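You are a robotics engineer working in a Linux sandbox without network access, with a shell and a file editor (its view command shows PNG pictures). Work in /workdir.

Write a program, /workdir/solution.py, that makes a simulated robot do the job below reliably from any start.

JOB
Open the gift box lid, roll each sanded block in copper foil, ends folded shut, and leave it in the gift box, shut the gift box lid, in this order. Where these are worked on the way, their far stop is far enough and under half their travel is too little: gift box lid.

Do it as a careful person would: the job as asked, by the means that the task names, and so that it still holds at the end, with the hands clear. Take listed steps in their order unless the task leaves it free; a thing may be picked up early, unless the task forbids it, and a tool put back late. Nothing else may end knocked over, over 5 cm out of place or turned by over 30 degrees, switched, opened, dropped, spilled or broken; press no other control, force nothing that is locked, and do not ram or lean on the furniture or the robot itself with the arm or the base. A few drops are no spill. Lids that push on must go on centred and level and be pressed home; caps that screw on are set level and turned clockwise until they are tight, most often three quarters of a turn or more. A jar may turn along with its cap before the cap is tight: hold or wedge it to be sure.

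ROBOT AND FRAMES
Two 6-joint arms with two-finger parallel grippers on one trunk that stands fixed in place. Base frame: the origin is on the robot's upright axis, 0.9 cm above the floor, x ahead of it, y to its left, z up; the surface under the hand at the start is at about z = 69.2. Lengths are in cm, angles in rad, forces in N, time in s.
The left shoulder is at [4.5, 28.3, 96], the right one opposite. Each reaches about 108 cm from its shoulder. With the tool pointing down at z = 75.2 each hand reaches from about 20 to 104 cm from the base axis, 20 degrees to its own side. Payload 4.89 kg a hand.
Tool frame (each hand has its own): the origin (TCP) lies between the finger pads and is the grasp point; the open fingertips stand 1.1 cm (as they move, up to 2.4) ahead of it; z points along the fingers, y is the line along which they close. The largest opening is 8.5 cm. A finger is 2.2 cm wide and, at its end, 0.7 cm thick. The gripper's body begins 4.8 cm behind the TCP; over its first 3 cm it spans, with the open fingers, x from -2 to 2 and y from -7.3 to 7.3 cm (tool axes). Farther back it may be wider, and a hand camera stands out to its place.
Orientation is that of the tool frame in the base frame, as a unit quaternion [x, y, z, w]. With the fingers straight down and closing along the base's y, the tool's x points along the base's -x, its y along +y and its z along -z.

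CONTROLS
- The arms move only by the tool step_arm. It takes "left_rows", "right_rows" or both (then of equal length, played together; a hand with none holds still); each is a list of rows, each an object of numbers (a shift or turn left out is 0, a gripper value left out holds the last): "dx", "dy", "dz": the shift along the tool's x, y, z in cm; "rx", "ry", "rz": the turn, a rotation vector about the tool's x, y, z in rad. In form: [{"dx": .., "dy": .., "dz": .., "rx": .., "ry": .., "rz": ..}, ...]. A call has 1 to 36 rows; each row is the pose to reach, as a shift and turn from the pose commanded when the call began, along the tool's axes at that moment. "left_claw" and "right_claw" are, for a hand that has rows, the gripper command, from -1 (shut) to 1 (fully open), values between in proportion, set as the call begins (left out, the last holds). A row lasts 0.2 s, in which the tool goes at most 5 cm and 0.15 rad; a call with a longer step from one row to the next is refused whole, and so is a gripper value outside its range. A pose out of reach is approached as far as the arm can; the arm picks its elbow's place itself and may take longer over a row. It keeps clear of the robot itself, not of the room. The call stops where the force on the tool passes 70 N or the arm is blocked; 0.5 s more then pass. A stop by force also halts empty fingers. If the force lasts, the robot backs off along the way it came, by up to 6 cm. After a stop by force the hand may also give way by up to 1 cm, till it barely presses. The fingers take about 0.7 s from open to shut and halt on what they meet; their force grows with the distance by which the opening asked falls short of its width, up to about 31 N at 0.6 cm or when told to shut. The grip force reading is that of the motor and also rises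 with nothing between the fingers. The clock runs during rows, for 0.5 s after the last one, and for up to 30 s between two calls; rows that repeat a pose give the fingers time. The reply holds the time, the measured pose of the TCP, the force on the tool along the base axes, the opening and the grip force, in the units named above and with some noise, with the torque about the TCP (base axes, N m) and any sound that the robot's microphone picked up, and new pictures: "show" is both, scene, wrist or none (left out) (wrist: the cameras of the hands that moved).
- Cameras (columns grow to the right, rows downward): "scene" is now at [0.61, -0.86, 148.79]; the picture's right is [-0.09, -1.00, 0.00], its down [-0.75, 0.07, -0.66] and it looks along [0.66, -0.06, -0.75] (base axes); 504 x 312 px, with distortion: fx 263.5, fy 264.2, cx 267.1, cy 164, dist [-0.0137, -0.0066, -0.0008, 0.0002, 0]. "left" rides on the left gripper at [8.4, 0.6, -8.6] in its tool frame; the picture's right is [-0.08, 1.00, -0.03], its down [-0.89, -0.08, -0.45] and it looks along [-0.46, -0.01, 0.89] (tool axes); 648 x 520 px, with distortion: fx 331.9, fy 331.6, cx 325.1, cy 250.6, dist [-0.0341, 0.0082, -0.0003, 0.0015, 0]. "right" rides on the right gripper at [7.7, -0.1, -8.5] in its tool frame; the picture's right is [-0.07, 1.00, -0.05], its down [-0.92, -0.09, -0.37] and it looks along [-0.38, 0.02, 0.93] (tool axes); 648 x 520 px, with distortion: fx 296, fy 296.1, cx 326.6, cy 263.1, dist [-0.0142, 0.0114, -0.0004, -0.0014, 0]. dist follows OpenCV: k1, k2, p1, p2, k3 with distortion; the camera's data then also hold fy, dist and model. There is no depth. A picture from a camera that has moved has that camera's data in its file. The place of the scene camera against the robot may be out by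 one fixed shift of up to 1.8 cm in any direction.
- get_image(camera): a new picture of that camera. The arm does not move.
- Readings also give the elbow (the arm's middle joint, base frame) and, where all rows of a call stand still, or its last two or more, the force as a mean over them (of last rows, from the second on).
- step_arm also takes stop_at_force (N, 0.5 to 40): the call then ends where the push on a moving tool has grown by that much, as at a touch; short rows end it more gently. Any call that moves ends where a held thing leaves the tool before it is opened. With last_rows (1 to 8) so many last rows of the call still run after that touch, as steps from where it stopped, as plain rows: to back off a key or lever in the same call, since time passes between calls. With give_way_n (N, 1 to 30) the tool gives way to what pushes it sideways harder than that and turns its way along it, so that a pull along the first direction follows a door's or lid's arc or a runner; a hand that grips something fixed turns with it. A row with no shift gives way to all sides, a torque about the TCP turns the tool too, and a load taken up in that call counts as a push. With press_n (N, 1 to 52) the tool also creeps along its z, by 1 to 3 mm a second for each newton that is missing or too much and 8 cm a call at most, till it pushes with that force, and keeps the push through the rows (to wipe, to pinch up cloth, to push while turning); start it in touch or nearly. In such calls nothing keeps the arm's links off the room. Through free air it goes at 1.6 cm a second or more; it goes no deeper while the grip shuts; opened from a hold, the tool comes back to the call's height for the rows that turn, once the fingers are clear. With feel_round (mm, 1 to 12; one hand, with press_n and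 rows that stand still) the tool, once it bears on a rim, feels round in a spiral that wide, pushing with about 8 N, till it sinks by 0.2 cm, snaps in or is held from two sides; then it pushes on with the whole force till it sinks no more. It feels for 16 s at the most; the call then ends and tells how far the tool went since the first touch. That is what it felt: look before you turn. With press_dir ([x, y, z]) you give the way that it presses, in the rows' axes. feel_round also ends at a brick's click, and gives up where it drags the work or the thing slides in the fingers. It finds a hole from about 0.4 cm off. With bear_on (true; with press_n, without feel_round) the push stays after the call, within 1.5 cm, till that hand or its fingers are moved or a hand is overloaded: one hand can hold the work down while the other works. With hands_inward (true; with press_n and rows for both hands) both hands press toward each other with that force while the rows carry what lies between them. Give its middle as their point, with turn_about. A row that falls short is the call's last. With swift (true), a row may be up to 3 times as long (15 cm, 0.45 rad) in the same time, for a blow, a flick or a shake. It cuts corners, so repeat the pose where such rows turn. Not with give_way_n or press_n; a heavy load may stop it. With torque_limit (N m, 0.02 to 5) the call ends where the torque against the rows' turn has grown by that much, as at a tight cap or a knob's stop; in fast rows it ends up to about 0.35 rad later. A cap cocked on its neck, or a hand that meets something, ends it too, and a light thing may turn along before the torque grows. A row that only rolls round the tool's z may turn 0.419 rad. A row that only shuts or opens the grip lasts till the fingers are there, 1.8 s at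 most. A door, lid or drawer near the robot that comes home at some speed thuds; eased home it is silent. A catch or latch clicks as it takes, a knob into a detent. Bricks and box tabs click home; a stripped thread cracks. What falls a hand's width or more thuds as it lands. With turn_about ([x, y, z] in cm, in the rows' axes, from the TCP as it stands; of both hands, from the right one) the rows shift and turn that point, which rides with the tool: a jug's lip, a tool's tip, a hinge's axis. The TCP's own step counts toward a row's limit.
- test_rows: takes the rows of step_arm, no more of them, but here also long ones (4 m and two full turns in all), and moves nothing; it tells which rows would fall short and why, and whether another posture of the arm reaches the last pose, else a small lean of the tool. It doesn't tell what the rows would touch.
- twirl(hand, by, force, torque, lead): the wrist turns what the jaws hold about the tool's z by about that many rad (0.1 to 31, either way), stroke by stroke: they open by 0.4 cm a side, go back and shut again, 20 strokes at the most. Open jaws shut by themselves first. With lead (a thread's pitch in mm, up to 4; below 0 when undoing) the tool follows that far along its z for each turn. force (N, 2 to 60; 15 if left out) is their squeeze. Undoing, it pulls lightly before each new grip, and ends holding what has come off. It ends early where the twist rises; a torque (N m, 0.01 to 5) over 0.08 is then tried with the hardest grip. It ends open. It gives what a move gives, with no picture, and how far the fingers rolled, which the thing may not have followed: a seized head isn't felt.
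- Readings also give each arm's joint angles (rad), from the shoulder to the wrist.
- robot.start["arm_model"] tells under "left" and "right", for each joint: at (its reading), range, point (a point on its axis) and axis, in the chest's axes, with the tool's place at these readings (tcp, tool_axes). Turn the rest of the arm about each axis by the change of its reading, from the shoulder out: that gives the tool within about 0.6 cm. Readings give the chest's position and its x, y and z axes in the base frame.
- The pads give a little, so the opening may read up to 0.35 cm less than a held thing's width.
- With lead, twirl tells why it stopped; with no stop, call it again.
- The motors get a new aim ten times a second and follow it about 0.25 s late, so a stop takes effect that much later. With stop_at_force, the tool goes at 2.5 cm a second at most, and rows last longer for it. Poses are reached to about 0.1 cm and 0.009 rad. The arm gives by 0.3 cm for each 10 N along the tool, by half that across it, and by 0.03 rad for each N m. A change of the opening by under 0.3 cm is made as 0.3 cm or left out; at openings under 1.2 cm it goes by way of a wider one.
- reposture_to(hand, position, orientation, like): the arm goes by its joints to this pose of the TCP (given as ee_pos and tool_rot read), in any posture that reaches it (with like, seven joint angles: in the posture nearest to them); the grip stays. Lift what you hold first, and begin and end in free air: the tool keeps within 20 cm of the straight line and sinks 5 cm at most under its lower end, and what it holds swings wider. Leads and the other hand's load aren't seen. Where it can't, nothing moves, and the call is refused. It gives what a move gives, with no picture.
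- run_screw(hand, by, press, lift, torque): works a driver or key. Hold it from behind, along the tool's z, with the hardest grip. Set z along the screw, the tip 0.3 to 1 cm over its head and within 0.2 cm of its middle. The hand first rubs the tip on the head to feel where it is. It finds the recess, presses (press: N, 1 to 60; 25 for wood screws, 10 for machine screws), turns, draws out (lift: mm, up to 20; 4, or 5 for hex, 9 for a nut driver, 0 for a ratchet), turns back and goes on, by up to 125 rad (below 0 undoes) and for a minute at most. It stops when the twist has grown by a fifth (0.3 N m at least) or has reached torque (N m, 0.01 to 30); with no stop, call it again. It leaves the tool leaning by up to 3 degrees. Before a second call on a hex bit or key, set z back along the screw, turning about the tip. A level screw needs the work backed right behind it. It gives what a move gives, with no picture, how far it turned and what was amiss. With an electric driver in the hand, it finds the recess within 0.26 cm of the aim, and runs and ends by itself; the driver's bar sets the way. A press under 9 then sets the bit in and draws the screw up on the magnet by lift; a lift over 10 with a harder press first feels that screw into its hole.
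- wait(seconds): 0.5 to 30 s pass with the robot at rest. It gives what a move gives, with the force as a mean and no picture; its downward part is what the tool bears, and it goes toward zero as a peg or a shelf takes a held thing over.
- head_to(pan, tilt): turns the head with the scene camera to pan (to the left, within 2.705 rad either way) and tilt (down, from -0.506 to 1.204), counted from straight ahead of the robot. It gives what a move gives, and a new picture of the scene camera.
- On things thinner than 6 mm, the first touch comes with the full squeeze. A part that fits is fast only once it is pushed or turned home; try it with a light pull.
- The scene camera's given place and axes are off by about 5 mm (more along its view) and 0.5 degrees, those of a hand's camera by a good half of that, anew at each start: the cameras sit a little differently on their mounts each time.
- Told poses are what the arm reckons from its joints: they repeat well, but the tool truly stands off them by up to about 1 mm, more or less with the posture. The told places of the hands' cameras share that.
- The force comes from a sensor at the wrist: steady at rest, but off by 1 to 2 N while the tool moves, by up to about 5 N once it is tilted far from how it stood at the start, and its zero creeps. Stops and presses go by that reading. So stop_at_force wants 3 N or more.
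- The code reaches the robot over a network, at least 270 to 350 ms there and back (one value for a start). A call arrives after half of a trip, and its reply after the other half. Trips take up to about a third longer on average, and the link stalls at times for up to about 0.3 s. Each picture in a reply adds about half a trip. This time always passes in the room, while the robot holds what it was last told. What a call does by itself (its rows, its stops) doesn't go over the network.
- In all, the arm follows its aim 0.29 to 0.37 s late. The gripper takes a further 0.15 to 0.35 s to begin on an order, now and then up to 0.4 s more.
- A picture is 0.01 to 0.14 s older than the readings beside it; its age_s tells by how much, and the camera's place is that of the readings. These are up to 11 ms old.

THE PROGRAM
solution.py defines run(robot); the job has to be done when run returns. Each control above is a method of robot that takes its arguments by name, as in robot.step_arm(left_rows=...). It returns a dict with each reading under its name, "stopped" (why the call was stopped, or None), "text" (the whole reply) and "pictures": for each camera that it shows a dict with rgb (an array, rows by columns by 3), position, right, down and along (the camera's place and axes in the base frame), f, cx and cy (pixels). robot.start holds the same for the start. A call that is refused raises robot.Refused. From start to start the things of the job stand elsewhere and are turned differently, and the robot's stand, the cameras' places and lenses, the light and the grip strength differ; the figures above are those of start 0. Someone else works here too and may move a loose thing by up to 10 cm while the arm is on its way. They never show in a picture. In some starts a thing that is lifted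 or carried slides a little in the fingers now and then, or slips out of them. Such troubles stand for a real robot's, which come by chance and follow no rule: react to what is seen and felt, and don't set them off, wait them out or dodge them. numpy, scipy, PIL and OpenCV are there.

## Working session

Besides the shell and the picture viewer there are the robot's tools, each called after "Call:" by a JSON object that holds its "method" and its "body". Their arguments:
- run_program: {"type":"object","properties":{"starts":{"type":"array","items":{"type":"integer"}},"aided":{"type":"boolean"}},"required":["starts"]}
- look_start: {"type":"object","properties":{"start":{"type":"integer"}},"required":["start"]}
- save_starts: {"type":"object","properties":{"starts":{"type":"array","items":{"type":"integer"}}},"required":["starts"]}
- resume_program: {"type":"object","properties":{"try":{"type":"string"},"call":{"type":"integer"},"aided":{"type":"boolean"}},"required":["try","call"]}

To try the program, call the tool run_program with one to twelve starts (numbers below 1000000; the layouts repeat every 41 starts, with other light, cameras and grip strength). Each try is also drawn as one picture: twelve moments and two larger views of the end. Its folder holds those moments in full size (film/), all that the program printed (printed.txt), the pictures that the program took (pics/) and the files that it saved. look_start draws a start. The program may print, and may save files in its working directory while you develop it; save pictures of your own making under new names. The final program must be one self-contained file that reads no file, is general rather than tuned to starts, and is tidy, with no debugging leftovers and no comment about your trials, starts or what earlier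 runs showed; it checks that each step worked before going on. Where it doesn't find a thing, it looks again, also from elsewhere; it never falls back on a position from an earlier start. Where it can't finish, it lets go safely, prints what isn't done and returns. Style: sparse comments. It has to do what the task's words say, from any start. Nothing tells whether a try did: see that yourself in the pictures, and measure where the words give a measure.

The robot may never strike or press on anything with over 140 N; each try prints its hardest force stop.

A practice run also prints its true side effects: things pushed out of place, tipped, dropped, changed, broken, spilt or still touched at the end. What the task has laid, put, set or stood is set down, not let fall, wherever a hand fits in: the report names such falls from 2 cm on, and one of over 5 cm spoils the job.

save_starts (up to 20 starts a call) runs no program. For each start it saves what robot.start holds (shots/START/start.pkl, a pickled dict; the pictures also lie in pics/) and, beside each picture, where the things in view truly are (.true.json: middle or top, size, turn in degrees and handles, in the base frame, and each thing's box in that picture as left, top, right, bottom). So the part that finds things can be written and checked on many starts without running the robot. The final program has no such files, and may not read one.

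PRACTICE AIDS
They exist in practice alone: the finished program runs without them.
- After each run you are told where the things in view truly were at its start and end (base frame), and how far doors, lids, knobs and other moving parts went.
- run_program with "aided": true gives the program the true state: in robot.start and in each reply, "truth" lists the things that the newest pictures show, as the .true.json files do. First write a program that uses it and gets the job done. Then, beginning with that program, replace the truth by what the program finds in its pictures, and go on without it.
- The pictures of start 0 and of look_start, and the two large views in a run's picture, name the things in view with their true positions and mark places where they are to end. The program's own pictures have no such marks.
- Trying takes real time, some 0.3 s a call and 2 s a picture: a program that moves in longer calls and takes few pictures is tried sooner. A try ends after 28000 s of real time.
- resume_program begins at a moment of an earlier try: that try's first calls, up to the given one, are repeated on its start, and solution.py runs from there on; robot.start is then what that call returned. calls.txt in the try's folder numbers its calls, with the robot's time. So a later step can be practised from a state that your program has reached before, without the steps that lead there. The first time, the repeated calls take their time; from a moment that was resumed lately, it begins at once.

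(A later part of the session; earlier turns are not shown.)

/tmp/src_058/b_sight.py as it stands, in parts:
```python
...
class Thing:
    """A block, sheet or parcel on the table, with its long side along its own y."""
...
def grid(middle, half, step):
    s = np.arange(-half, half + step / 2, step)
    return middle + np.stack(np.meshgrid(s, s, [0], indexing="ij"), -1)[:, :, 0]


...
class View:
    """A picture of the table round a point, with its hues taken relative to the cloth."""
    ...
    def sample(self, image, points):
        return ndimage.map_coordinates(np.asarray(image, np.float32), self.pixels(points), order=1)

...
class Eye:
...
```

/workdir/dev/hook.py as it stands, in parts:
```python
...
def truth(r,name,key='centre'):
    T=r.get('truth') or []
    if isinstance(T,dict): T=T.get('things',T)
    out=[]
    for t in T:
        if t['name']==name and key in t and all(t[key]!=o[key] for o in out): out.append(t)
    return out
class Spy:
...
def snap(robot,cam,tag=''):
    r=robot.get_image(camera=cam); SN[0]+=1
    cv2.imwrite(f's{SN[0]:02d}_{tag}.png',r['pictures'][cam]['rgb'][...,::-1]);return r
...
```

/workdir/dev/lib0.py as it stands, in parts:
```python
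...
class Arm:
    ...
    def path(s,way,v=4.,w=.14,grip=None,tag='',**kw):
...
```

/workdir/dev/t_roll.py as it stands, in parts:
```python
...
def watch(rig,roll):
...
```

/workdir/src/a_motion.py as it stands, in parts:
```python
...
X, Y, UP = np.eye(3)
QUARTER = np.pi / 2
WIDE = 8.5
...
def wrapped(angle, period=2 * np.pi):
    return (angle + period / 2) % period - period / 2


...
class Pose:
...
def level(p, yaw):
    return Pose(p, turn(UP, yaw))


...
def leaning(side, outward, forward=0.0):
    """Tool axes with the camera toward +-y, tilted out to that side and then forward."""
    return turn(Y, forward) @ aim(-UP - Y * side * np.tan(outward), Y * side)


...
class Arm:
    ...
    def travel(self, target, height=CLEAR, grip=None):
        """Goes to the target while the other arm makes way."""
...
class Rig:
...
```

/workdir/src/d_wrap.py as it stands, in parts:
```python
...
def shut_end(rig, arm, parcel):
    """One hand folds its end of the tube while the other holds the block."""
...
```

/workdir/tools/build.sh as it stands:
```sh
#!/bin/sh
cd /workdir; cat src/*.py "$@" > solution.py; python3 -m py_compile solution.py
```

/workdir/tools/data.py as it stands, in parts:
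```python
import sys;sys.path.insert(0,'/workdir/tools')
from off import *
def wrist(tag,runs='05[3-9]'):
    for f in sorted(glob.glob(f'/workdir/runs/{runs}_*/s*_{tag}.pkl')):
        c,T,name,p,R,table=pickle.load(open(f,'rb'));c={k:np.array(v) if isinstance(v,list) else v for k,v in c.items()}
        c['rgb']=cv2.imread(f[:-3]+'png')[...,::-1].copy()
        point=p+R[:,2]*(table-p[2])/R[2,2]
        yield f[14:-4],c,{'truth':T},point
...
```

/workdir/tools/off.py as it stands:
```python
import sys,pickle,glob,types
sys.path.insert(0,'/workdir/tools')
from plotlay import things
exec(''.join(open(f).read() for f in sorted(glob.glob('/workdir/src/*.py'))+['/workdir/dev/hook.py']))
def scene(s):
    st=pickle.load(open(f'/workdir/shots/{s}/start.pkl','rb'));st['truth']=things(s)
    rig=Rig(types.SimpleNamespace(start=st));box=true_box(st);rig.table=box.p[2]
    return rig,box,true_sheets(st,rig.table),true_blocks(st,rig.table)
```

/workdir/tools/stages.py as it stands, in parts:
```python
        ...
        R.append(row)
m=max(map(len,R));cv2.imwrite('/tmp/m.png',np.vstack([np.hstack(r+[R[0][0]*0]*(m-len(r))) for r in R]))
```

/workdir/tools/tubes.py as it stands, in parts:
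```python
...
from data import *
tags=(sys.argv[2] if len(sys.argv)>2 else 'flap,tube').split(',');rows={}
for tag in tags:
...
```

Call:
{"method": "run_program", "body": {"starts": [9,15,16,20,1025,1033,1036,1060,2,13], "aided": true}}

```text
start 9: the program ran to its end; ended at 266 s after 103 calls; force stops 0; side effects: none; picture: runs/062_start9/film.png
truly, at the start (base frame, cm): gift box lid middle [75.5, 20.4, 75.9], turned to -0.0 degrees (shut 0.0, open 175.0); gift box top [75.6, 20.4, 70.8], turned -68.0 degrees; copper foil sheet middle [54.2, 21.9, 70.6], its own corners [[44.2, 29.7, 70.8], [47.6, 11.0, 70.8], [64.3, 14.1, 70.8], [60.9, 32.8, 70.8]], 100% lying open; copper foil sheet middle [58.4, -0.7, 70.6], its own corners [[48.3, 7.1, 70.8], [51.7, -11.6, 70.8], [68.4, -8.6, 70.8], [65.0, 10.1, 70.8]], 100% lying open; sanded block middle [53.8, 35.5, 71.5], turned -3.0 degrees; sanded block middle [77.7, -3.5, 71.5], turned 34.0 degrees; gift box middle [75.4, 20.3, 72.9], turned -68.0 degrees
truly, at the end (base frame, cm): gift box lid middle [75.5, 20.4, 75.9], turned to -0.0 degrees (shut 0.0, open 175.0); gift box top [75.6, 20.4, 70.8], turned -68.0 degrees; copper foil sheet middle [54.2, 21.9, 70.6], its own corners [[44.2, 29.7, 70.8], [47.6, 11.0, 70.8], [64.3, 14.1, 70.8], [60.9, 32.8, 70.8]], 100% lying open; copper foil sheet middle [55.5, -1.5, 72.0], its own corners [[53.6, 5.9, 73.5], [57.1, -7.2, 72.4], [55.3, -8.0, 71.4], [52.2, 5.2, 72.6]], 19% lying open; sanded block middle [53.8, 35.5, 71.5], turned -3.0 degrees; sanded block middle [55.8, -0.9, 71.7], turned -79.0 degrees; gift box middle [75.4, 20.3, 72.9], turned -68.0 degrees
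truly, parts that move: gift box lid turns from 0 (shut) to 175 (open) degrees: -0 at the start, -0 to -0 on the way, -0 at the end

start 15: the program ran to its end; ended at 257 s after 102 calls; force stops 0; side effects: none; picture: runs/062_start15/film.png
truly, at the start (base frame, cm): gift box lid middle [75.9, -12.0, 74.6], turned to -0.0 degrees (shut 0.0, open 175.0); gift box top [76.0, -12.0, 69.6], turned -73.0 degrees; copper foil sheet middle [53.0, 7.3, 69.3], its own corners [[45.6, 17.7, 69.6], [43.5, -1.2, 69.6], [60.3, -3.1, 69.6], [62.5, 15.8, 69.6]], 100% lying open; copper foil sheet middle [50.4, -15.5, 69.3], its own corners [[43.1, -5.1, 69.6], [41.0, -24.0, 69.6], [57.8, -25.9, 69.6], [59.9, -7.1, 69.6]], 100% lying open; sanded block middle [77.0, 10.3, 70.1], turned 163.0 degrees; sanded block middle [68.1, -26.6, 70.1], turned 140.0 degrees; gift box middle [75.8, -12.0, 71.6], turned -73.0 degrees
truly, at the end (base frame, cm): gift box lid middle [75.9, -12.0, 74.6], turned to -0.0 degrees (shut 0.0, open 175.0); gift box top [76.0, -12.0, 69.6], turned -73.0 degrees; copper foil sheet middle [49.8, 8.1, 70.5], its own corners [[49.3, 15.0, 70.5], [48.6, 2.3, 71.5], [50.0, 1.5, 69.6], [47.6, 15.0, 69.9]], 15% lying open; copper foil sheet middle [50.4, -15.5, 69.3], its own corners [[43.1, -5.1, 69.6], [41.0, -24.0, 69.6], [57.8, -25.9, 69.6], [59.9, -7.1, 69.6]], 100% lying open; sanded block middle [68.1, -26.6, 70.1], turned 140.0 degrees; gift box middle [75.8, -12.0, 71.6], turned -73.0 degrees
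truly, parts that move: gift box lid turns from 0 (shut) to 175 (open) degrees: -0 at the start, -0 to -0 on the way, -0 at the end

start 16: the program ran to its end; ended at 295 s after 118 calls; force stops 0; side effects: none; picture: runs/062_start16/film.png
truly, at the start (base frame, cm): gift box lid middle [61.3, 4.0, 75.7], turned to -0.0 degrees (shut 0.0, open 175.0); gift box top [61.4, 4.0, 70.6], turned -123.0 degrees; copper foil sheet middle [34.8, 13.2, 70.3], its own corners [[25.3, 21.6, 70.6], [27.5, 2.7, 70.6], [44.3, 4.7, 70.6], [42.1, 23.6, 70.6]], 100% lying open; copper foil sheet middle [37.5, -9.7, 70.3], its own corners [[28.0, -1.2, 70.6], [30.2, -20.1, 70.6], [47.0, -18.2, 70.6], [44.8, 0.7, 70.6]], 100% lying open; sanded block middle [48.7, 21.9, 71.1], turned 65.0 degrees; sanded block middle [56.8, -16.9, 71.1], turned -105.0 degrees; gift box middle [61.2, 4.1, 72.6], turned -123.0 degrees
truly, at the end (base frame, cm): gift box lid middle [62.4, 11.1, 75.7], turned to -0.0 degrees (shut 0.0, open 175.0); gift box top [62.5, 11.0, 70.6], turned -131.0 degrees; copper foil sheet middle [34.8, 13.2, 70.3], its own corners [[25.3, 21.6, 70.6], [27.5, 2.7, 70.6], [44.3, 4.7, 70.6], [42.1, 23.6, 70.6]], 100% lying open; copper foil sheet middle [49.3, -16.1, 71.5], its own corners [[48.9, -9.5, 73.2], [50.1, -22.2, 71.5], [48.0, -22.8, 70.9], [49.0, -8.9, 71.0]], 14% lying open; sanded block middle [48.7, 21.9, 71.1], turned 65.0 degrees; sanded block middle [49.6, -16.3, 71.4], turned 96.0 degrees; gift box middle [62.4, 11.1, 72.6], turned -131.0 degrees
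truly, parts that move: gift box lid turns from 0 (shut) to 175 (open) degrees: -0 at the start, -0 to -0 on the way, -0 at the end

start 20: the program ran to its end; ended at 318 s after 120 calls; force stops 0; side effects: none; picture: runs/062_start20/film.png
truly, at the start (base frame, cm): gift box lid middle [71.9, 6.6, 75.3], turned to -0.0 degrees (shut 0.0, open 175.0); gift box top [72.0, 6.6, 70.2], turned -83.0 degrees; copper foil sheet middle [49.5, 20.6, 70.0], its own corners [[40.7, 29.8, 70.2], [41.3, 10.8, 70.2], [58.2, 11.4, 70.2], [57.6, 30.4, 70.2]], 100% lying open; copper foil sheet middle [50.3, -2.4, 70.0], its own corners [[41.5, 6.9, 70.2], [42.1, -12.1, 70.2], [59.1, -11.6, 70.2], [58.4, 7.4, 70.2]], 100% lying open; sanded block middle [55.8, 35.5, 70.8], turned -14.0 degrees; sanded block middle [65.9, -14.5, 70.8], turned 0.0 degrees
truly, at the end (base frame, cm): gift box lid middle [72.0, 6.6, 75.3], turned to -0.0 degrees (shut 0.0, open 175.0); gift box top [72.1, 6.6, 70.2], turned -82.0 degrees; copper foil sheet middle [49.5, 20.6, 70.0], its own corners [[40.7, 29.8, 70.2], [41.3, 10.8, 70.2], [58.2, 11.4, 70.2], [57.6, 30.4, 70.2]], 100% lying open; copper foil sheet middle [49.8, -2.2, 71.0], its own corners [[49.5, 5.4, 72.8], [49.7, -8.0, 72.1], [48.1, -8.2, 70.4], [49.5, 5.7, 70.6]], 14% lying open; sanded block middle [55.8, 35.5, 70.8], turned -14.0 degrees; sanded block middle [50.2, -2.0, 70.9], turned 93.0 degrees; gift box middle [71.9, 6.6, 72.3], turned -82.0 degrees
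truly, parts that move: gift box lid turns from 0 (shut) to 175 (open) degrees: -0 at the start, -0 to -0 on the way, -0 at the end

start 1025: the program ran to its end; ended at 270 s after 106 calls; force stops 0; side effects: none; picture: runs/062_start1025/film.png
truly, at the start (base frame, cm): gift box lid middle [76.0, 5.0, 74.6], turned to -0.0 degrees (shut 0.0, open 175.0); gift box top [76.0, 5.0, 69.5], turned -114.0 degrees; copper foil sheet middle [56.7, 9.3, 69.3], its own corners [[49.5, 19.8, 69.5], [47.0, 1.0, 69.5], [63.8, -1.3, 69.5], [66.4, 17.5, 69.5]], 100% lying open; copper foil sheet middle [53.7, -13.5, 69.3], its own corners [[46.6, -3.0, 69.5], [44.0, -21.8, 69.5], [60.8, -24.1, 69.5], [63.4, -5.3, 69.5]], 100% lying open; sanded block middle [73.4, 21.9, 70.2], turned -164.0 degrees; sanded block middle [78.4, -16.5, 70.2], turned -68.0 degrees
truly, at the end (base frame, cm): gift box lid middle [76.3, 5.0, 74.6], turned to -0.0 degrees (shut 0.0, open 175.0); gift box top [76.3, 5.0, 69.5], turned -114.0 degrees; copper foil sheet middle [53.8, 10.0, 70.6], its own corners [[54.1, 16.1, 71.0], [52.9, 4.1, 72.6], [51.0, 3.4, 69.5], [53.8, 16.6, 69.7]], 14% lying open; copper foil sheet middle [53.7, -13.5, 69.3], its own corners [[46.6, -3.0, 69.5], [44.0, -21.8, 69.5], [60.8, -24.1, 69.5], [63.4, -5.3, 69.5]], 100% lying open; sanded block middle [54.3, 9.6, 70.4], turned -97.0 degrees; sanded block middle [78.4, -16.5, 70.2], turned -68.0 degrees; gift box middle [76.2, 5.1, 71.6], turned -114.0 degrees
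truly, parts that move: gift box lid turns from 0 (shut) to 175 (open) degrees: -0 at the start, -0 to -0 on the way, -0 at the end

start 1033: the program ran to its end; ended at 252 s after 105 calls; force stops 0; side effects: none; picture: runs/062_start1033/film.png
truly, at the start (base frame, cm): gift box lid middle [82.4, 12.2, 75.7], turned to -0.0 degrees (shut 0.0, open 175.0); gift box top [82.3, 12.2, 70.6], turned 123.0 degrees; copper foil sheet middle [54.7, 21.9, 70.4], its own corners [[45.8, 30.9, 70.6], [46.7, 12.0, 70.6], [63.7, 12.8, 70.6], [62.8, 31.7, 70.6]], 100% lying open; copper foil sheet middle [55.9, -1.1, 70.4], its own corners [[47.0, 8.0, 70.6], [47.9, -11.0, 70.6], [64.8, -10.2, 70.6], [63.9, 8.8, 70.6]], 100% lying open; sanded block middle [70.7, 32.0, 71.2], turned 98.0 degrees; sanded block middle [81.5, -13.3, 71.2], turned 70.0 degrees; gift box middle [82.5, 12.3, 72.7], turned 123.0 degrees
truly, at the end (base frame, cm): gift box lid middle [82.4, 12.2, 75.7], turned to -0.0 degrees (shut 0.0, open 175.0); gift box top [82.3, 12.2, 70.6], turned 123.0 degrees; copper foil sheet middle [54.7, 21.9, 70.4], its own corners [[45.8, 30.9, 70.6], [46.7, 12.0, 70.6], [63.7, 12.8, 70.6], [62.8, 31.7, 70.6]], 100% lying open; copper foil sheet middle [53.0, -1.3, 71.7], its own corners [[52.9, 5.6, 73.5], [53.7, -7.0, 72.7], [52.0, -8.1, 70.3], [50.9, 5.1, 71.1]], 16% lying open; sanded block middle [70.7, 32.0, 71.2], turned 98.0 degrees; sanded block middle [53.5, -1.0, 71.5], turned -86.0 degrees; gift box middle [82.5, 12.3, 72.7], turned 123.0 degrees
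truly, parts that move: gift box lid turns from 0 (shut) to 175 (open) degrees: -0 at the start, -0 to -0 on the way, -0 at the end

start 1036: the program ran to its end; ended at 279 s after 109 calls; force stops 0; side effects: none; picture: runs/062_start1036/film.png
truly, at the start (base frame, cm): gift box lid middle [79.8, 18.4, 75.2], turned to -0.0 degrees (shut 0.0, open 175.0); gift box top [79.7, 18.3, 70.2], turned 144.0 degrees; copper foil sheet middle [56.4, -3.1, 69.9], its own corners [[43.8, -4.5, 70.2], [59.2, -15.6, 70.2], [69.1, -1.8, 70.2], [53.7, 9.3, 70.2]], 100% lying open; copper foil sheet middle [75.1, -16.5, 69.9], its own corners [[62.5, -17.9, 70.2], [77.9, -29.0, 70.2], [87.8, -15.2, 70.2], [72.4, -4.1, 70.2]], 100% lying open; sanded block middle [48.7, 15.9, 70.8], turned 68.0 degrees; sanded block middle [99.6, -5.1, 70.8], turned -28.0 degrees; gift box middle [79.9, 18.5, 72.2], turned 144.0 degrees
truly, at the end (base frame, cm): gift box lid middle [79.8, 18.4, 75.2], turned to -0.0 degrees (shut 0.0, open 175.0); gift box top [79.7, 18.3, 70.2], turned 144.0 degrees; copper foil sheet middle [53.6, -4.0, 71.3], its own corners [[52.8, 1.6, 71.3], [56.1, -9.6, 72.4], [52.9, -10.6, 71.0], [50.5, 1.0, 70.1]], 15% lying open; copper foil sheet middle [75.1, -16.5, 69.9], its own corners [[62.5, -17.9, 70.2], [77.9, -29.0, 70.2], [87.8, -15.2, 70.2], [72.4, -4.1, 70.2]], 100% lying open; sanded block middle [54.1, -4.2, 71.1], turned 106.0 degrees; sanded block middle [99.6, -5.1, 70.8], turned -28.0 degrees; gift box middle [79.9, 18.5, 72.2], turned 144.0 degrees
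truly, parts that move: gift box lid turns from 0 (shut) to 175 (open) degrees: -0 at the start, -0 to -0 on the way, -0 at the end

start 1060: the program ran to its end; ended at 274 s after 111 calls; force stops 0; side effects: none; picture: runs/062_start1060/film.png
truly, at the start (base frame, cm): gift box lid middle [53.6, 4.3, 76.0], turned to -0.0 degrees (shut 0.0, open 175.0); gift box top [53.7, 4.3, 71.0], turned -93.0 degrees; copper foil sheet middle [32.6, 14.2, 70.7], its own corners [[22.7, 22.3, 71.0], [25.8, 3.5, 71.0], [42.5, 6.2, 71.0], [39.5, 25.0, 71.0]], 100% lying open; copper foil sheet middle [36.3, -8.5, 70.7], its own corners [[26.4, -0.4, 71.0], [29.5, -19.2, 71.0], [46.2, -16.5, 71.0], [43.2, 2.3, 71.0]], 100% lying open; sanded block middle [47.2, 30.2, 71.5], turned -40.0 degrees; sanded block middle [49.5, -18.4, 71.5], turned 12.0 degrees; gift box middle [53.5, 4.3, 73.0], turned -93.0 degrees
truly, at the end (base frame, cm): gift box lid middle [53.4, 11.0, 76.0], turned to -0.0 degrees (shut 0.0, open 175.0); gift box top [53.5, 11.0, 71.0], turned -84.0 degrees; copper foil sheet middle [32.6, 14.2, 70.7], its own corners [[22.7, 22.3, 71.0], [25.8, 3.5, 71.0], [42.5, 6.2, 71.0], [39.5, 25.0, 71.0]], 100% lying open; copper foil sheet middle [55.6, -12.5, 72.1], its own corners [[52.4, -11.3, 74.5], [51.7, -21.3, 71.4], [64.0, -19.4, 73.9], [55.9, -3.7, 73.7]], 48% lying open; sanded block middle [47.2, 30.2, 71.5], turned -40.0 degrees; sanded block middle [53.6, -16.1, 71.6], turned 99.0 degrees; gift box middle [53.3, 11.0, 73.0], turned -84.0 degrees
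truly, parts that move: gift box lid turns from 0 (shut) to 175 (open) degrees: -0 at the start, -0 to -0 on the way, -0 at the end

start 2: the program ran to its end; ended at 259 s after 102 calls; force stops 0; side effects: none; picture: runs/062_start2/film.png
truly, at the start (base frame, cm): gift box lid middle [70.9, 21.3, 75.9], turned to -0.0 degrees (shut 0.0, open 175.0); gift box top [71.0, 21.3, 70.8], turned -85.0 degrees; copper foil sheet middle [51.2, 23.8, 70.6], its own corners [[41.0, 31.4, 70.8], [44.9, 12.8, 70.8], [61.5, 16.2, 70.8], [57.6, 34.8, 70.8]], 100% lying open; copper foil sheet middle [55.9, 1.3, 70.6], its own corners [[45.7, 8.9, 70.8], [49.5, -9.7, 70.8], [66.2, -6.3, 70.8], [62.3, 12.3, 70.8]], 100% lying open; sanded block middle [65.4, 43.2, 71.4], turned -91.0 degrees; sanded block middle [72.4, -8.8, 71.4], turned -176.0 degrees
truly, at the end (base frame, cm): gift box lid middle [70.9, 21.3, 75.9], turned to -0.0 degrees (shut 0.0, open 175.0); gift box top [71.0, 21.3, 70.8], turned -85.0 degrees; copper foil sheet middle [51.2, 23.8, 70.6], its own corners [[41.0, 31.4, 70.8], [44.9, 12.8, 70.8], [61.5, 16.2, 70.8], [57.6, 34.8, 70.8]], 100% lying open; copper foil sheet middle [52.9, 0.8, 72.0], its own corners [[51.5, 7.4, 73.0], [54.5, -4.8, 73.8], [51.9, -6.3, 72.1], [49.8, 7.2, 71.4]], 15% lying open; sanded block middle [65.4, 43.2, 71.4], turned -91.0 degrees; gift box middle [70.8, 21.3, 72.9], turned -85.0 degrees
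truly, parts that move: gift box lid turns from 0 (shut) to 175 (open) degrees: -0 at the start, -0 to -0 on the way, -0 at the end

start 13: the program ran to its end; ended at 267 s after 112 calls; force stops 0; side effects: none; picture: runs/062_start13/film.png
truly, at the start (base frame, cm): gift box lid middle [83.9, -10.3, 76.1], turned to -0.0 degrees (shut 0.0, open 175.0); gift box top [83.9, -10.4, 71.0], turned 146.0 degrees; copper foil sheet middle [74.7, 14.0, 70.7], its own corners [[73.1, 26.7, 71.0], [62.3, 11.1, 71.0], [76.2, 1.4, 71.0], [87.1, 17.0, 71.0]], 100% lying open; copper foil sheet middle [61.6, -4.9, 70.7], its own corners [[60.1, 7.8, 71.0], [49.2, -7.8, 71.0], [63.1, -17.5, 71.0], [74.0, -1.9, 71.0]], 100% lying open; sanded block middle [85.4, 22.8, 71.6], turned -34.0 degrees; sanded block middle [75.1, -28.1, 71.6], turned -170.0 degrees
truly, at the end (base frame, cm): gift box lid middle [84.0, -10.3, 76.1], turned to -0.0 degrees (shut 0.0, open 175.0); gift box top [83.9, -10.4, 71.0], turned 146.0 degrees; copper foil sheet middle [74.7, 14.0, 70.7], its own corners [[73.1, 26.7, 71.0], [62.3, 11.1, 71.0], [76.2, 1.4, 71.0], [87.1, 17.0, 71.0]], 100% lying open; copper foil sheet middle [56.9, -3.7, 72.1], its own corners [[59.6, 2.7, 73.2], [54.7, -9.0, 73.6], [53.9, -9.1, 70.9], [57.6, 3.6, 70.8]], 16% lying open; sanded block middle [85.4, 22.8, 71.6], turned -34.0 degrees; sanded block middle [57.4, -3.6, 71.9], turned -105.0 degrees; gift box middle [84.0, -10.2, 73.0], turned 146.0 degrees
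truly, parts that move: gift box lid turns from 0 (shut) to 175 (open) degrees: -0 at the start, -0 to -0 on the way, -0 at the end
```

```bash
cd /workdir; cat > tools/ends.py <<'E'
# ends.py NNN : per start: flap,tube,parcel (rectified) + two end views
import sys;sys.path.insert(0,'/workdir/tools')
from data import *
rows={}
def tone(im): return np.ascontiguousarray((255*(im/np.percentile(im,97)).clip(0,1)**.6).astype(np.uint8))
for tag in (sys.argv[2] if len(sys.argv)>2 else 'flap,tube').split(','):
    for f,c,T,pt in wrist(tag,sys.argv[1]):
        v=View(c,pt);G=grid(pt+UP*2,12,.075)[95:225][::-1,::-1]
        im=tone(np.dstack([v.sample(c['rgb'][...,k],G) for k in(2,1,0)]))
        cv2.putText(im,f[9:].split('_')[0],(2,10),0,.35,(255,0,0));rows.setdefault(f.split('/')[0],[]).append((f,im))
for d in rows:
    for f in glob.glob(f'/workdir/runs/{d}/s*_end.png'):
        rows[d].append((f[14:],tone(cv2.resize(cv2.imread(f)[190:385,210:450],(160,130),interpolation=cv2.INTER_AREA).astype(np.float32))))
R=[np.hstack([i for _,i in sorted(r,key=lambda a:a[0])]) for _,r in sorted(rows.items())];n=max(r.shape[1] for r in R)
cv2.imwrite('/tmp/m.png',np.vstack([np.pad(r,((0,0),(0,n-r.shape[1]),(0,0))) for r in R]))
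E
python3 tools/ends.py 062; for d in runs/062_*; do echo ${d##*start} $(grep -E " clasp |RAISE" $d/log.txt | sed 's/.* w//' | tr '\n' ','); done
```

```text
1025 2.44 g21,2.48 g17,1.92 g20,2.6 g21,1.96 g21,2.6 g21,2.6 g22,2.6 g21,
1033 2.52 g21,2.55 g14,1.88 g21,2.67 g22,1.91 g22,2.67 g22,2.67 g22,2.67 g22,
1036 2.48 g17,2.52 g11,1.96 g13,2.65 g16,1.96 g16,2.68 g16,2.65 g17,2.65 g16,
1060 2.56 g20,2.56 g20,1.76 g21,2.6 g20,1.76 g21,2.56 g20,2.6 g20,2.6 g13,
13 2.52 g23,2.6 g12,2.0 g30,2.68 g23,2.04 g31,2.68 g22,2.68 g24,2.68 g24,
15 2.46 g22,2.5 g15,1.79 g15,2.57 g22,1.83 g14,2.57 g20,2.61 g20,2.61 g23,
16 2.49 g28,2.53 g12,1.84 g23,2.64 g27,1.88 g28,2.64 g24,2.64 g24,2.64 g24,
2 2.44 g18,2.48 g12,1.96 g16,2.6 g16,2.0 g16,2.6 g15,2.6 g15,2.6 g16,
20 2.44 g18,2.44 g19,2.52 g12,1.92 g15,2.6 g19,1.95 g17,2.6 g19,2.6 g19,2.6 g18,
9 2.81 g19,2.83 g8,2.0 g16,2.97 g12,2.05 g18,2.97 g12,2.97 g11,2.97 g12,
```

View /tmp/m.png

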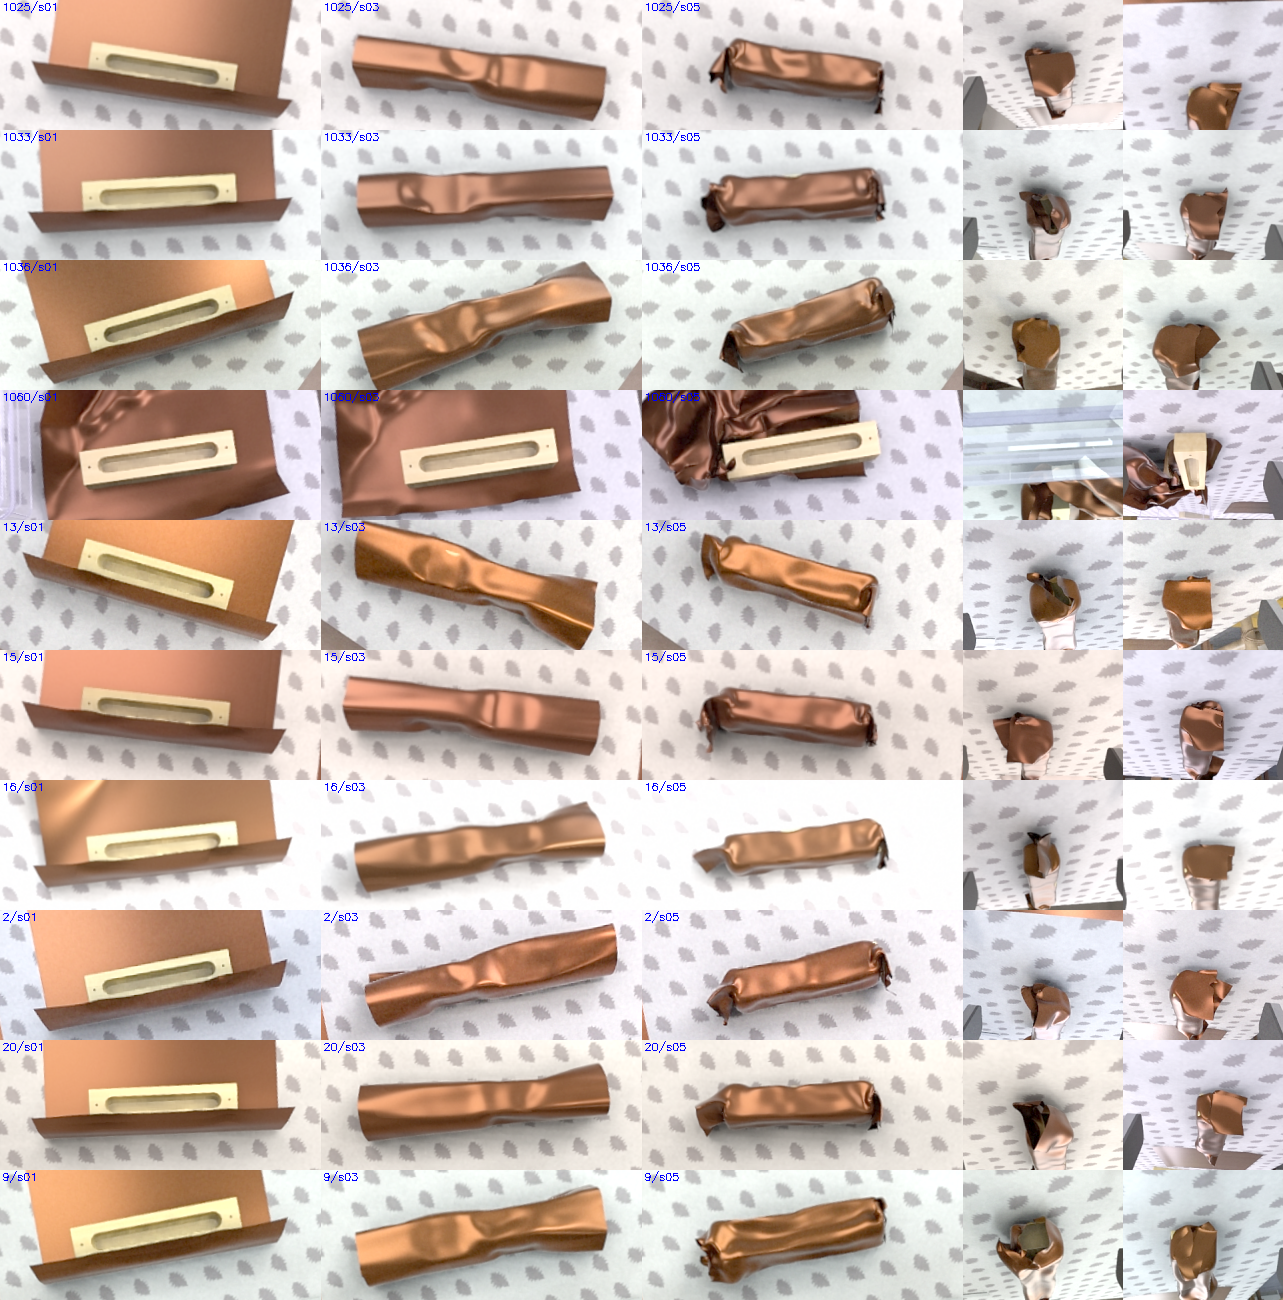

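```bash
cd /workdir; for s in 20 1033; do grep -E "shut_end|fold_end|ENDtube" runs/062_start$s/log.txt | cut -c1-150; done
```

```text
Q ENDtube w8.53 4.0 b[0.1 0.1 1.1] yaw-0.00 t1 c[-0.5 9. 1.3] [1.1 -8.4 1. ] [1.3 -9.6 -1.1] [0.2 9.4 -1.1]
90 [247] shut_end L14 p[50.06 21.99 83.07] f[0 -0 0] w8.53 g0 R14 p[50.37 -8.6 77.83] f[-0 3 3] w5.33 g0
91 [248] shut_end R3 p[50.21 -5.25 72.72] f[0 3 3] w5.33 g0
93 [254] fold_end L8 p[49.85 5.44 71.46] f[0 -1 0] w7.51 g0
94 [256] fold_end L4 p[49.83 5.45 72.35] f[0 -0 -0] w2.83 g0
95 [262] fold_end L1 p[49.74 5.36 72.42] f[-0 -4 -1] w0.23 g9
96 [265] fold_end L12 p[48.44 4.38 72.42] f[-5 -4 2] w0.23 g9
97 [268] fold_end L8 p[48.56 4.78 78.48] f[0 0 -0] w1.04 g0
98 [269] fold_end L3 p[49.83 7.24 72.53] f[-0 -0 0] w0.0 g29
99 [272] fold_end L7 p[49.81 4.16 72.5 ] f[0 2 0] w0.0 g29
100 [274] fold_end L5 p[49.7 6.22 79.31] f[-0 -1 -0] w0.0 g29
101 [276] shut_end R6 p[50.38 -9.86 79.42] f[0 4 2] w4.11 g0
102 [281] shut_end L20 p[49.89 3.83 77.69] f[1 0 0] w5.25 g0 R20 p[50.35 -21.98 83.05] f[1 1 0] w4.11 g0
103 [283] shut_end L3 p[50.06 0.42 72.8 ] f[0 0 0] w5.25 g0
105 [287] fold_end R8 p[50.4 -10.33 71.38] f[0 1 2] w7.51 g0
106 [289] fold_end R5 p[50.43 -10.34 72.34] f[0 0 0] w2.99 g0
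107 [291] fold_end R1 p[50.3 -10.17 72.4 ] f[-2 5 0] w0.21 g39
108 [294] fold_end R12 p[49.03 -9.1 72.47] f[-5 8 1] w0.21 g38
109 [297] fold_end R8 p[49.2 -9.71 78.51] f[1 0 0] w0.99 g0
110 [299] fold_end R3 p[50.5 -12.1 72.47] f[1 0 1] w0.0 g31
111 [301] fold_end R7 p[50.33 -8.97 72.51] f[1 -2 1] w0.0 g31
112 [303] fold_end R5 p[50.37 -11.15 79.26] f[1 0 -0] w0.0 g32
113 [306] shut_end L6 p[49.72 4.98 79.38] f[0 -0 0] w4.11 g0
Q ENDtube w8.53 0.0 b[0.1 0.4 1. ] yaw0.01 t0 c[-0.4 7.4 1.9] [-0.7 -6. 1.2] [-2.3 -6.1 -0.5] [-0.4 7.7 -0.3]
Q ENDtube w3.13 8.53 b[0.1 -0. 1. ] yaw-0.01 t4 c[0.5 9. 1.1] [0.7 -8.8 0.3] [-0.2 -9.8 -0.9] [0.5 9.1 -1. ]
75 [187] shut_end R17 p[53.68 -7.39 78.15] f[-1 2 2] w5.31 g0
76 [188] shut_end R3 p[53.56 -3.99 73.24] f[-1 2 2] w5.31 g0
78 [194] fold_end L12 p[53.09 6.75 71.9 ] f[-0 0 -0] w7.48 g0
79 [195] fold_end L4 p[53.12 6.76 72.85] f[-0 0 -1] w3.04 g0
80 [198] fold_end L1 p[53.07 6.75 72.85] f[-1 -1 -1] w0.2 g5
81 [201] fold_end L12 p[51.75 5.84 72.82] f[-7 3 0] w0.23 g5
82 [204] fold_end L8 p[51.88 6.08 78.9 ] f[0 0 -0] w1.04 g0
83 [205] fold_end L3 p[52.94 8.59 72.88] f[-0 0 -0] w0.0 g26
84 [208] fold_end L7 p[53.15 5.7 72.85] f[0 2 -0] w0.0 g26 touch7
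85 [210] fold_end L5 p[52.94 7.63 79.79] f[-0 -0 -0] w0.0 g27
86 [212] shut_end R6 p[53.77 -8.72 79.83] f[-1 2 2] w4.15 g0
87 [217] shut_end L20 p[53.07 5.05 78.23] f[1 0 -0] w5.37 g0 R20 p[53.79 -21.97 83.44] f[0 1 0] w4.15 g0
88 [218] shut_end L3 p[53.24 1.61 73.2 ] f[1 0 -0] w5.37 g0
90 [223] fold_end R8 p[53.87 -9.16 71.84] f[0 0 0] w7.57 g0
91 [226] fold_end R4 p[53.81 -9.17 72.87] f[-0 0 -0] w3.04 g0
92 [228] fold_end R1 p[53.76 -9.08 72.89] f[-0 2 -0] w0.35 g7
93 [231] fold_end R12 p[52.37 -8.25 72.84] f[-5 0 0] w0.2 g2
94 [233] fold_end R8 p[52.49 -8.58 78.91] f[-0 1 0] w0.99 g0
95 [235] fold_end R3 p[53.89 -10.86 72.92] f[0 1 0] w0.0 g27
96 [237] fold_end R7 p[53.76 -7.9 72.95] f[1 -4 -0] w0.0 g27
97 [239] fold_end R5 p[53.82 -9.99 79.81] f[0 1 0] w0.0 g28
98 [242] shut_end L6 p[53.16 6.2 79.83] f[1 -0 -1] w4.21 g0
Q ENDtube w4.21 8.53 b[0.1 0.2 1.2] yaw0.02 t7 c[-0.3 6.6 2. ] [-0.1 -6. 1.2] [-1.8 -7. -1.2] [-2.3 6.2 -0.4]
```

```bash
cd /workdir && cat > dev/t_end.py <<'E'
def resumed(robot):
    robot=Spy(robot);rig=Rig(robot);bs=[]
    for c in('left','right','scene'):
        r=robot.get_image(camera=c);ss=[s for s in truth(r,'copper foil sheet') if s['lies_open']<.6]
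        bs+=[b for b in truth(r,'sanded block') if ss and np.linalg.norm(np.subtract(b['centre'],ss[0]['centre']))<3]
    b=bs[0];rig.table=TABLE
    frame=level([*b['centre'][:2],rig.table],wrapped(np.radians(b['yaw'])-QUARTER,np.pi))
    return rig,Eye(rig),Thing(frame,(b['size'][1]+.2,b['size'][0],2.0))
def endview(rig,arm,parcel):
    arm.travel(parcel.pose*Pose((0,arm.side*9,5),leaning(arm.side,.55)),9,grip=WIDE);snap(rig.robot,arm.name,'end')
TABLE=69.85
def test(robot):
    global WATCH
    rig,eye,parcel=resumed(robot)
    class R: frame=parcel.pose;quarters=0
    WATCH=1;watch(rig,R)
    for arm in rig.arms: shut_end(rig,arm,parcel);endview(rig,arm,parcel)
    endview(rig,rig.left,parcel)
E
tools/build.sh dev/hook.py dev/t_roll.py dev/t_end.py
```

```text
(no output)
```

Call:
{"method": "resume_program", "body": {"try": "runs/062_start20", "call": 89, "aided": true}}

```text
start 20: the program ran to its end; ended at 348 s after 87 calls; force stops 0; side effects: none; picture: runs/063_start20/film.png
truly, at the start (base frame, cm): gift box lid middle [71.9, 6.6, 75.3], turned to -0.0 degrees (shut 0.0, open 175.0); gift box top [72.0, 6.6, 70.2], turned -83.0 degrees; copper foil sheet middle [49.5, 20.6, 70.0], its own corners [[40.7, 29.8, 70.2], [41.3, 10.8, 70.2], [58.2, 11.4, 70.2], [57.6, 30.4, 70.2]], 100% lying open; copper foil sheet middle [50.3, -2.4, 70.0], its own corners [[41.5, 6.9, 70.2], [42.1, -12.1, 70.2], [59.1, -11.6, 70.2], [58.4, 7.4, 70.2]], 100% lying open; sanded block middle [55.8, 35.5, 70.8], turned -14.0 degrees; sanded block middle [65.9, -14.5, 70.8], turned 0.0 degrees
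truly, at the end (base frame, cm): gift box lid middle [72.0, 6.6, 75.3], turned to -0.0 degrees (shut 0.0, open 175.0); gift box top [72.1, 6.6, 70.2], turned -82.0 degrees; copper foil sheet middle [49.5, 20.6, 70.0], its own corners [[40.7, 29.8, 70.2], [41.3, 10.8, 70.2], [58.2, 11.4, 70.2], [57.6, 30.4, 70.2]], 100% lying open; copper foil sheet middle [49.9, -2.1, 71.1], its own corners [[49.1, 5.2, 73.4], [50.0, -8.4, 72.1], [48.4, -9.3, 70.4], [48.4, 5.4, 70.0]], 14% lying open; gift box middle [71.9, 6.6, 72.3], turned -82.0 degrees
truly, parts that move: gift box lid turns from 0 (shut) to 175 (open) degrees: -0 at the start, -0 to -0 on the way, -0 at the end
```

```bash
cd /workdir; grep -E "^Q|RAISE" runs/063_start20/log.txt | cut -c1-150 | sed 's/yaw.* c/ /'; python3 - <<'E'
import cv2,numpy as np,glob
fs=sorted(glob.glob('runs/063_start20/s*_q*l.png'))
ims=[]
for f in fs[2:]:
    i=cv2.imread(f)[130:470,160:500].astype(np.float32);i=cv2.resize((255*(i/np.percentile(i,97)).clip(0,1)**.6).astype(np.uint8),(230,230),interpolation=cv2.INTER_AREA);cv2.putText(i,f[-16:-4],(2,12),0,.45,(255,0,0));ims.append(i)
ims+=[ims[0]*0]*(-len(ims)%7)
cv2.imwrite('/tmp/m.png',np.vstack([np.hstack(ims[k:k+7]) for k in range(0,len(ims),7)]))
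E
```

```text
Q shut0 w8.53 5.33
Q shut0 w8.53 5.33 b[0. 0. 1.2]  [-0.5 9. 1.3] [1.1 -8.4 1. ] [1.4 -9.6 -1.1] [0.1 9.4 -1.1]
Q clas0 w8.53 2.6 b[0. 0. 1.2]  [-0.4 9. 1.3] [1.1 -8.4 1. ] [1.4 -9.6 -1.1] [0.1 9.4 -1.1]
Q fold0 w7.51 2.6 b[0. 0. 1.2]  [-0.4 9. 1.3] [1.1 -8.4 1. ] [1.4 -9.6 -1.1] [0.1 9.4 -1.1]
Q fold0 w2.99 2.6 b[0. 0. 1.2]  [0.3 8.9 1.8] [1.1 -8.4 1. ] [1.4 -9.6 -1.1] [1.3 9.1 -1.1]
Q fold0 w0.21 2.6 b[0.1 0.1 1.2]  [-0.1 8.4 2.5] [1. -8.3 0.9] [1.3 -9.4 -1.2] [-0.1 8.7 -1.2]
Q fold0 w0.21 2.65 b[0.4 -0.3 1.2]  [-2.5 7. 2.5] [0.5 -8.2 1. ] [1.1 -9. -1.2] [-2.8 7. -1.2]
Q fold0 w0.99 2.6 b[0.1 -0.5 1.2]  [-0.8 8.1 2.6] [0.8 -8.1 1. ] [1.3 -9. -1.2] [-1.3 8.5 -0.8]
Q fold0 w0.0 2.6 b[0.1 -0.5 1.2]  [-0.8 8.1 2.6] [0.8 -8.1 1. ] [1.3 -9. -1.2] [-1.3 8.5 -0.8]
Q fold0 w0.0 2.6 b[0.1 -0.6 1.2]  [-1.9 5.4 2.4] [0.8 -8. 1. ] [1.3 -8.9 -1.2] [-2.1 5.9 -1.1]
Q fold0 w0.0 2.6 b[0.1 -0.5 1.2]  [-1.9 6.1 2.5] [0.8 -8.1 1. ] [1.3 -9. -1.2] [-2.2 6.2 -1.1]
Q shut0 w0.0 4.11 b[0.1 -0.6 1.2]  [-1.9 6.2 2.5] [0.8 -8. 1. ] [1.3 -8.9 -1.1] [-2.2 6.2 -1.1]
Q endv0 w8.53 4.11
Q shut0 w5.33 4.11
Q shut0 w5.33 4.11 b[0.1 -0.6 1.2]  [-1.9 6.2 2.5] [0.8 -8. 1. ] [1.3 -8.9 -1.1] [-2.2 6.2 -1.1]
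Q clas0 w2.6 4.11 b[-0. -0.6 1.1]  [-1.6 6.9 2.6] [0.9 -8. 1. ] [1.2 -8.9 -1. ] [-2.1 6.5 -0.9]
Q fold0 w2.6 7.51 b[-0. -0.6 1.1]  [-1.6 6.9 2.6] [0.9 -8.1 1. ] [1.2 -8.9 -1. ] [-2.1 6.5 -0.9]
Q fold0 w2.6 2.99 b[-0. -0.6 1.2]  [-1.7 6.9 2.5] [0.9 -8. 0.9] [1.2 -8.8 -1. ] [-2.1 6.5 -1.1]
Q fold0 w2.6 0.36 b[0.1 -0.7 1.2]  [-1.7 7. 2.4] [-0.1 -7. 1.1] [0. -8.2 -0.7] [-2.2 6.5 -1.1]
Q fold0 w2.65 0.21 b[0.5 -0.4 1.2]  [-2.1 6.9 2.4] [-0.9 -6.6 1.1] [-2.1 -6.5 -0.6] [-2.6 6.4 -1.1]
Q fold0 w2.6 0.99 b[0.1 -0.4 1.1]  [-1.1 7.7 2.4] [-0.3 -6.7 1.4] [-2. -7.4 -0.1] [-1.7 7.7 -1. ]
Q fold0 w2.6 0.0 b[0.1 -0.4 1.1]  [-1.1 7.7 2.4] [-0.3 -6.7 1.3] [-2. -7.4 -0.1] [-1.7 7.8 -0.9]
Q fold0 w2.6 0.0 b[0.1 -0.3 1.1]  [-1. 7.8 2.4] [-0.6 -5.7 1.3] [-2.2 -6.1 -0.1] [-1.5 8.1 -0.9]
Q fold0 w2.6 0.0 b[0.1 -0.3 1.1]  [-1. 7.8 2.4] [-0.6 -5.8 1.3] [-2.2 -6.5 -0.3] [-1.5 8.1 -0.9]
Q shut0 w4.11 0.0
Q endv0 w4.11 8.48 b[0.1 -0.3 1.1]  [-0.9 7.8 2.5] [-0.5 -5.8 1.2] [-2.1 -6.6 -0.5] [-1.6 8.1 -0.9]
Q endv0 w8.53 8.48 b[0.1 -0.3 1.1]  [-0.9 7.8 2.5] [-0.5 -5.8 1.2] [-2.1 -6.6 -0.5] [-1.6 8.1 -0.9]
```

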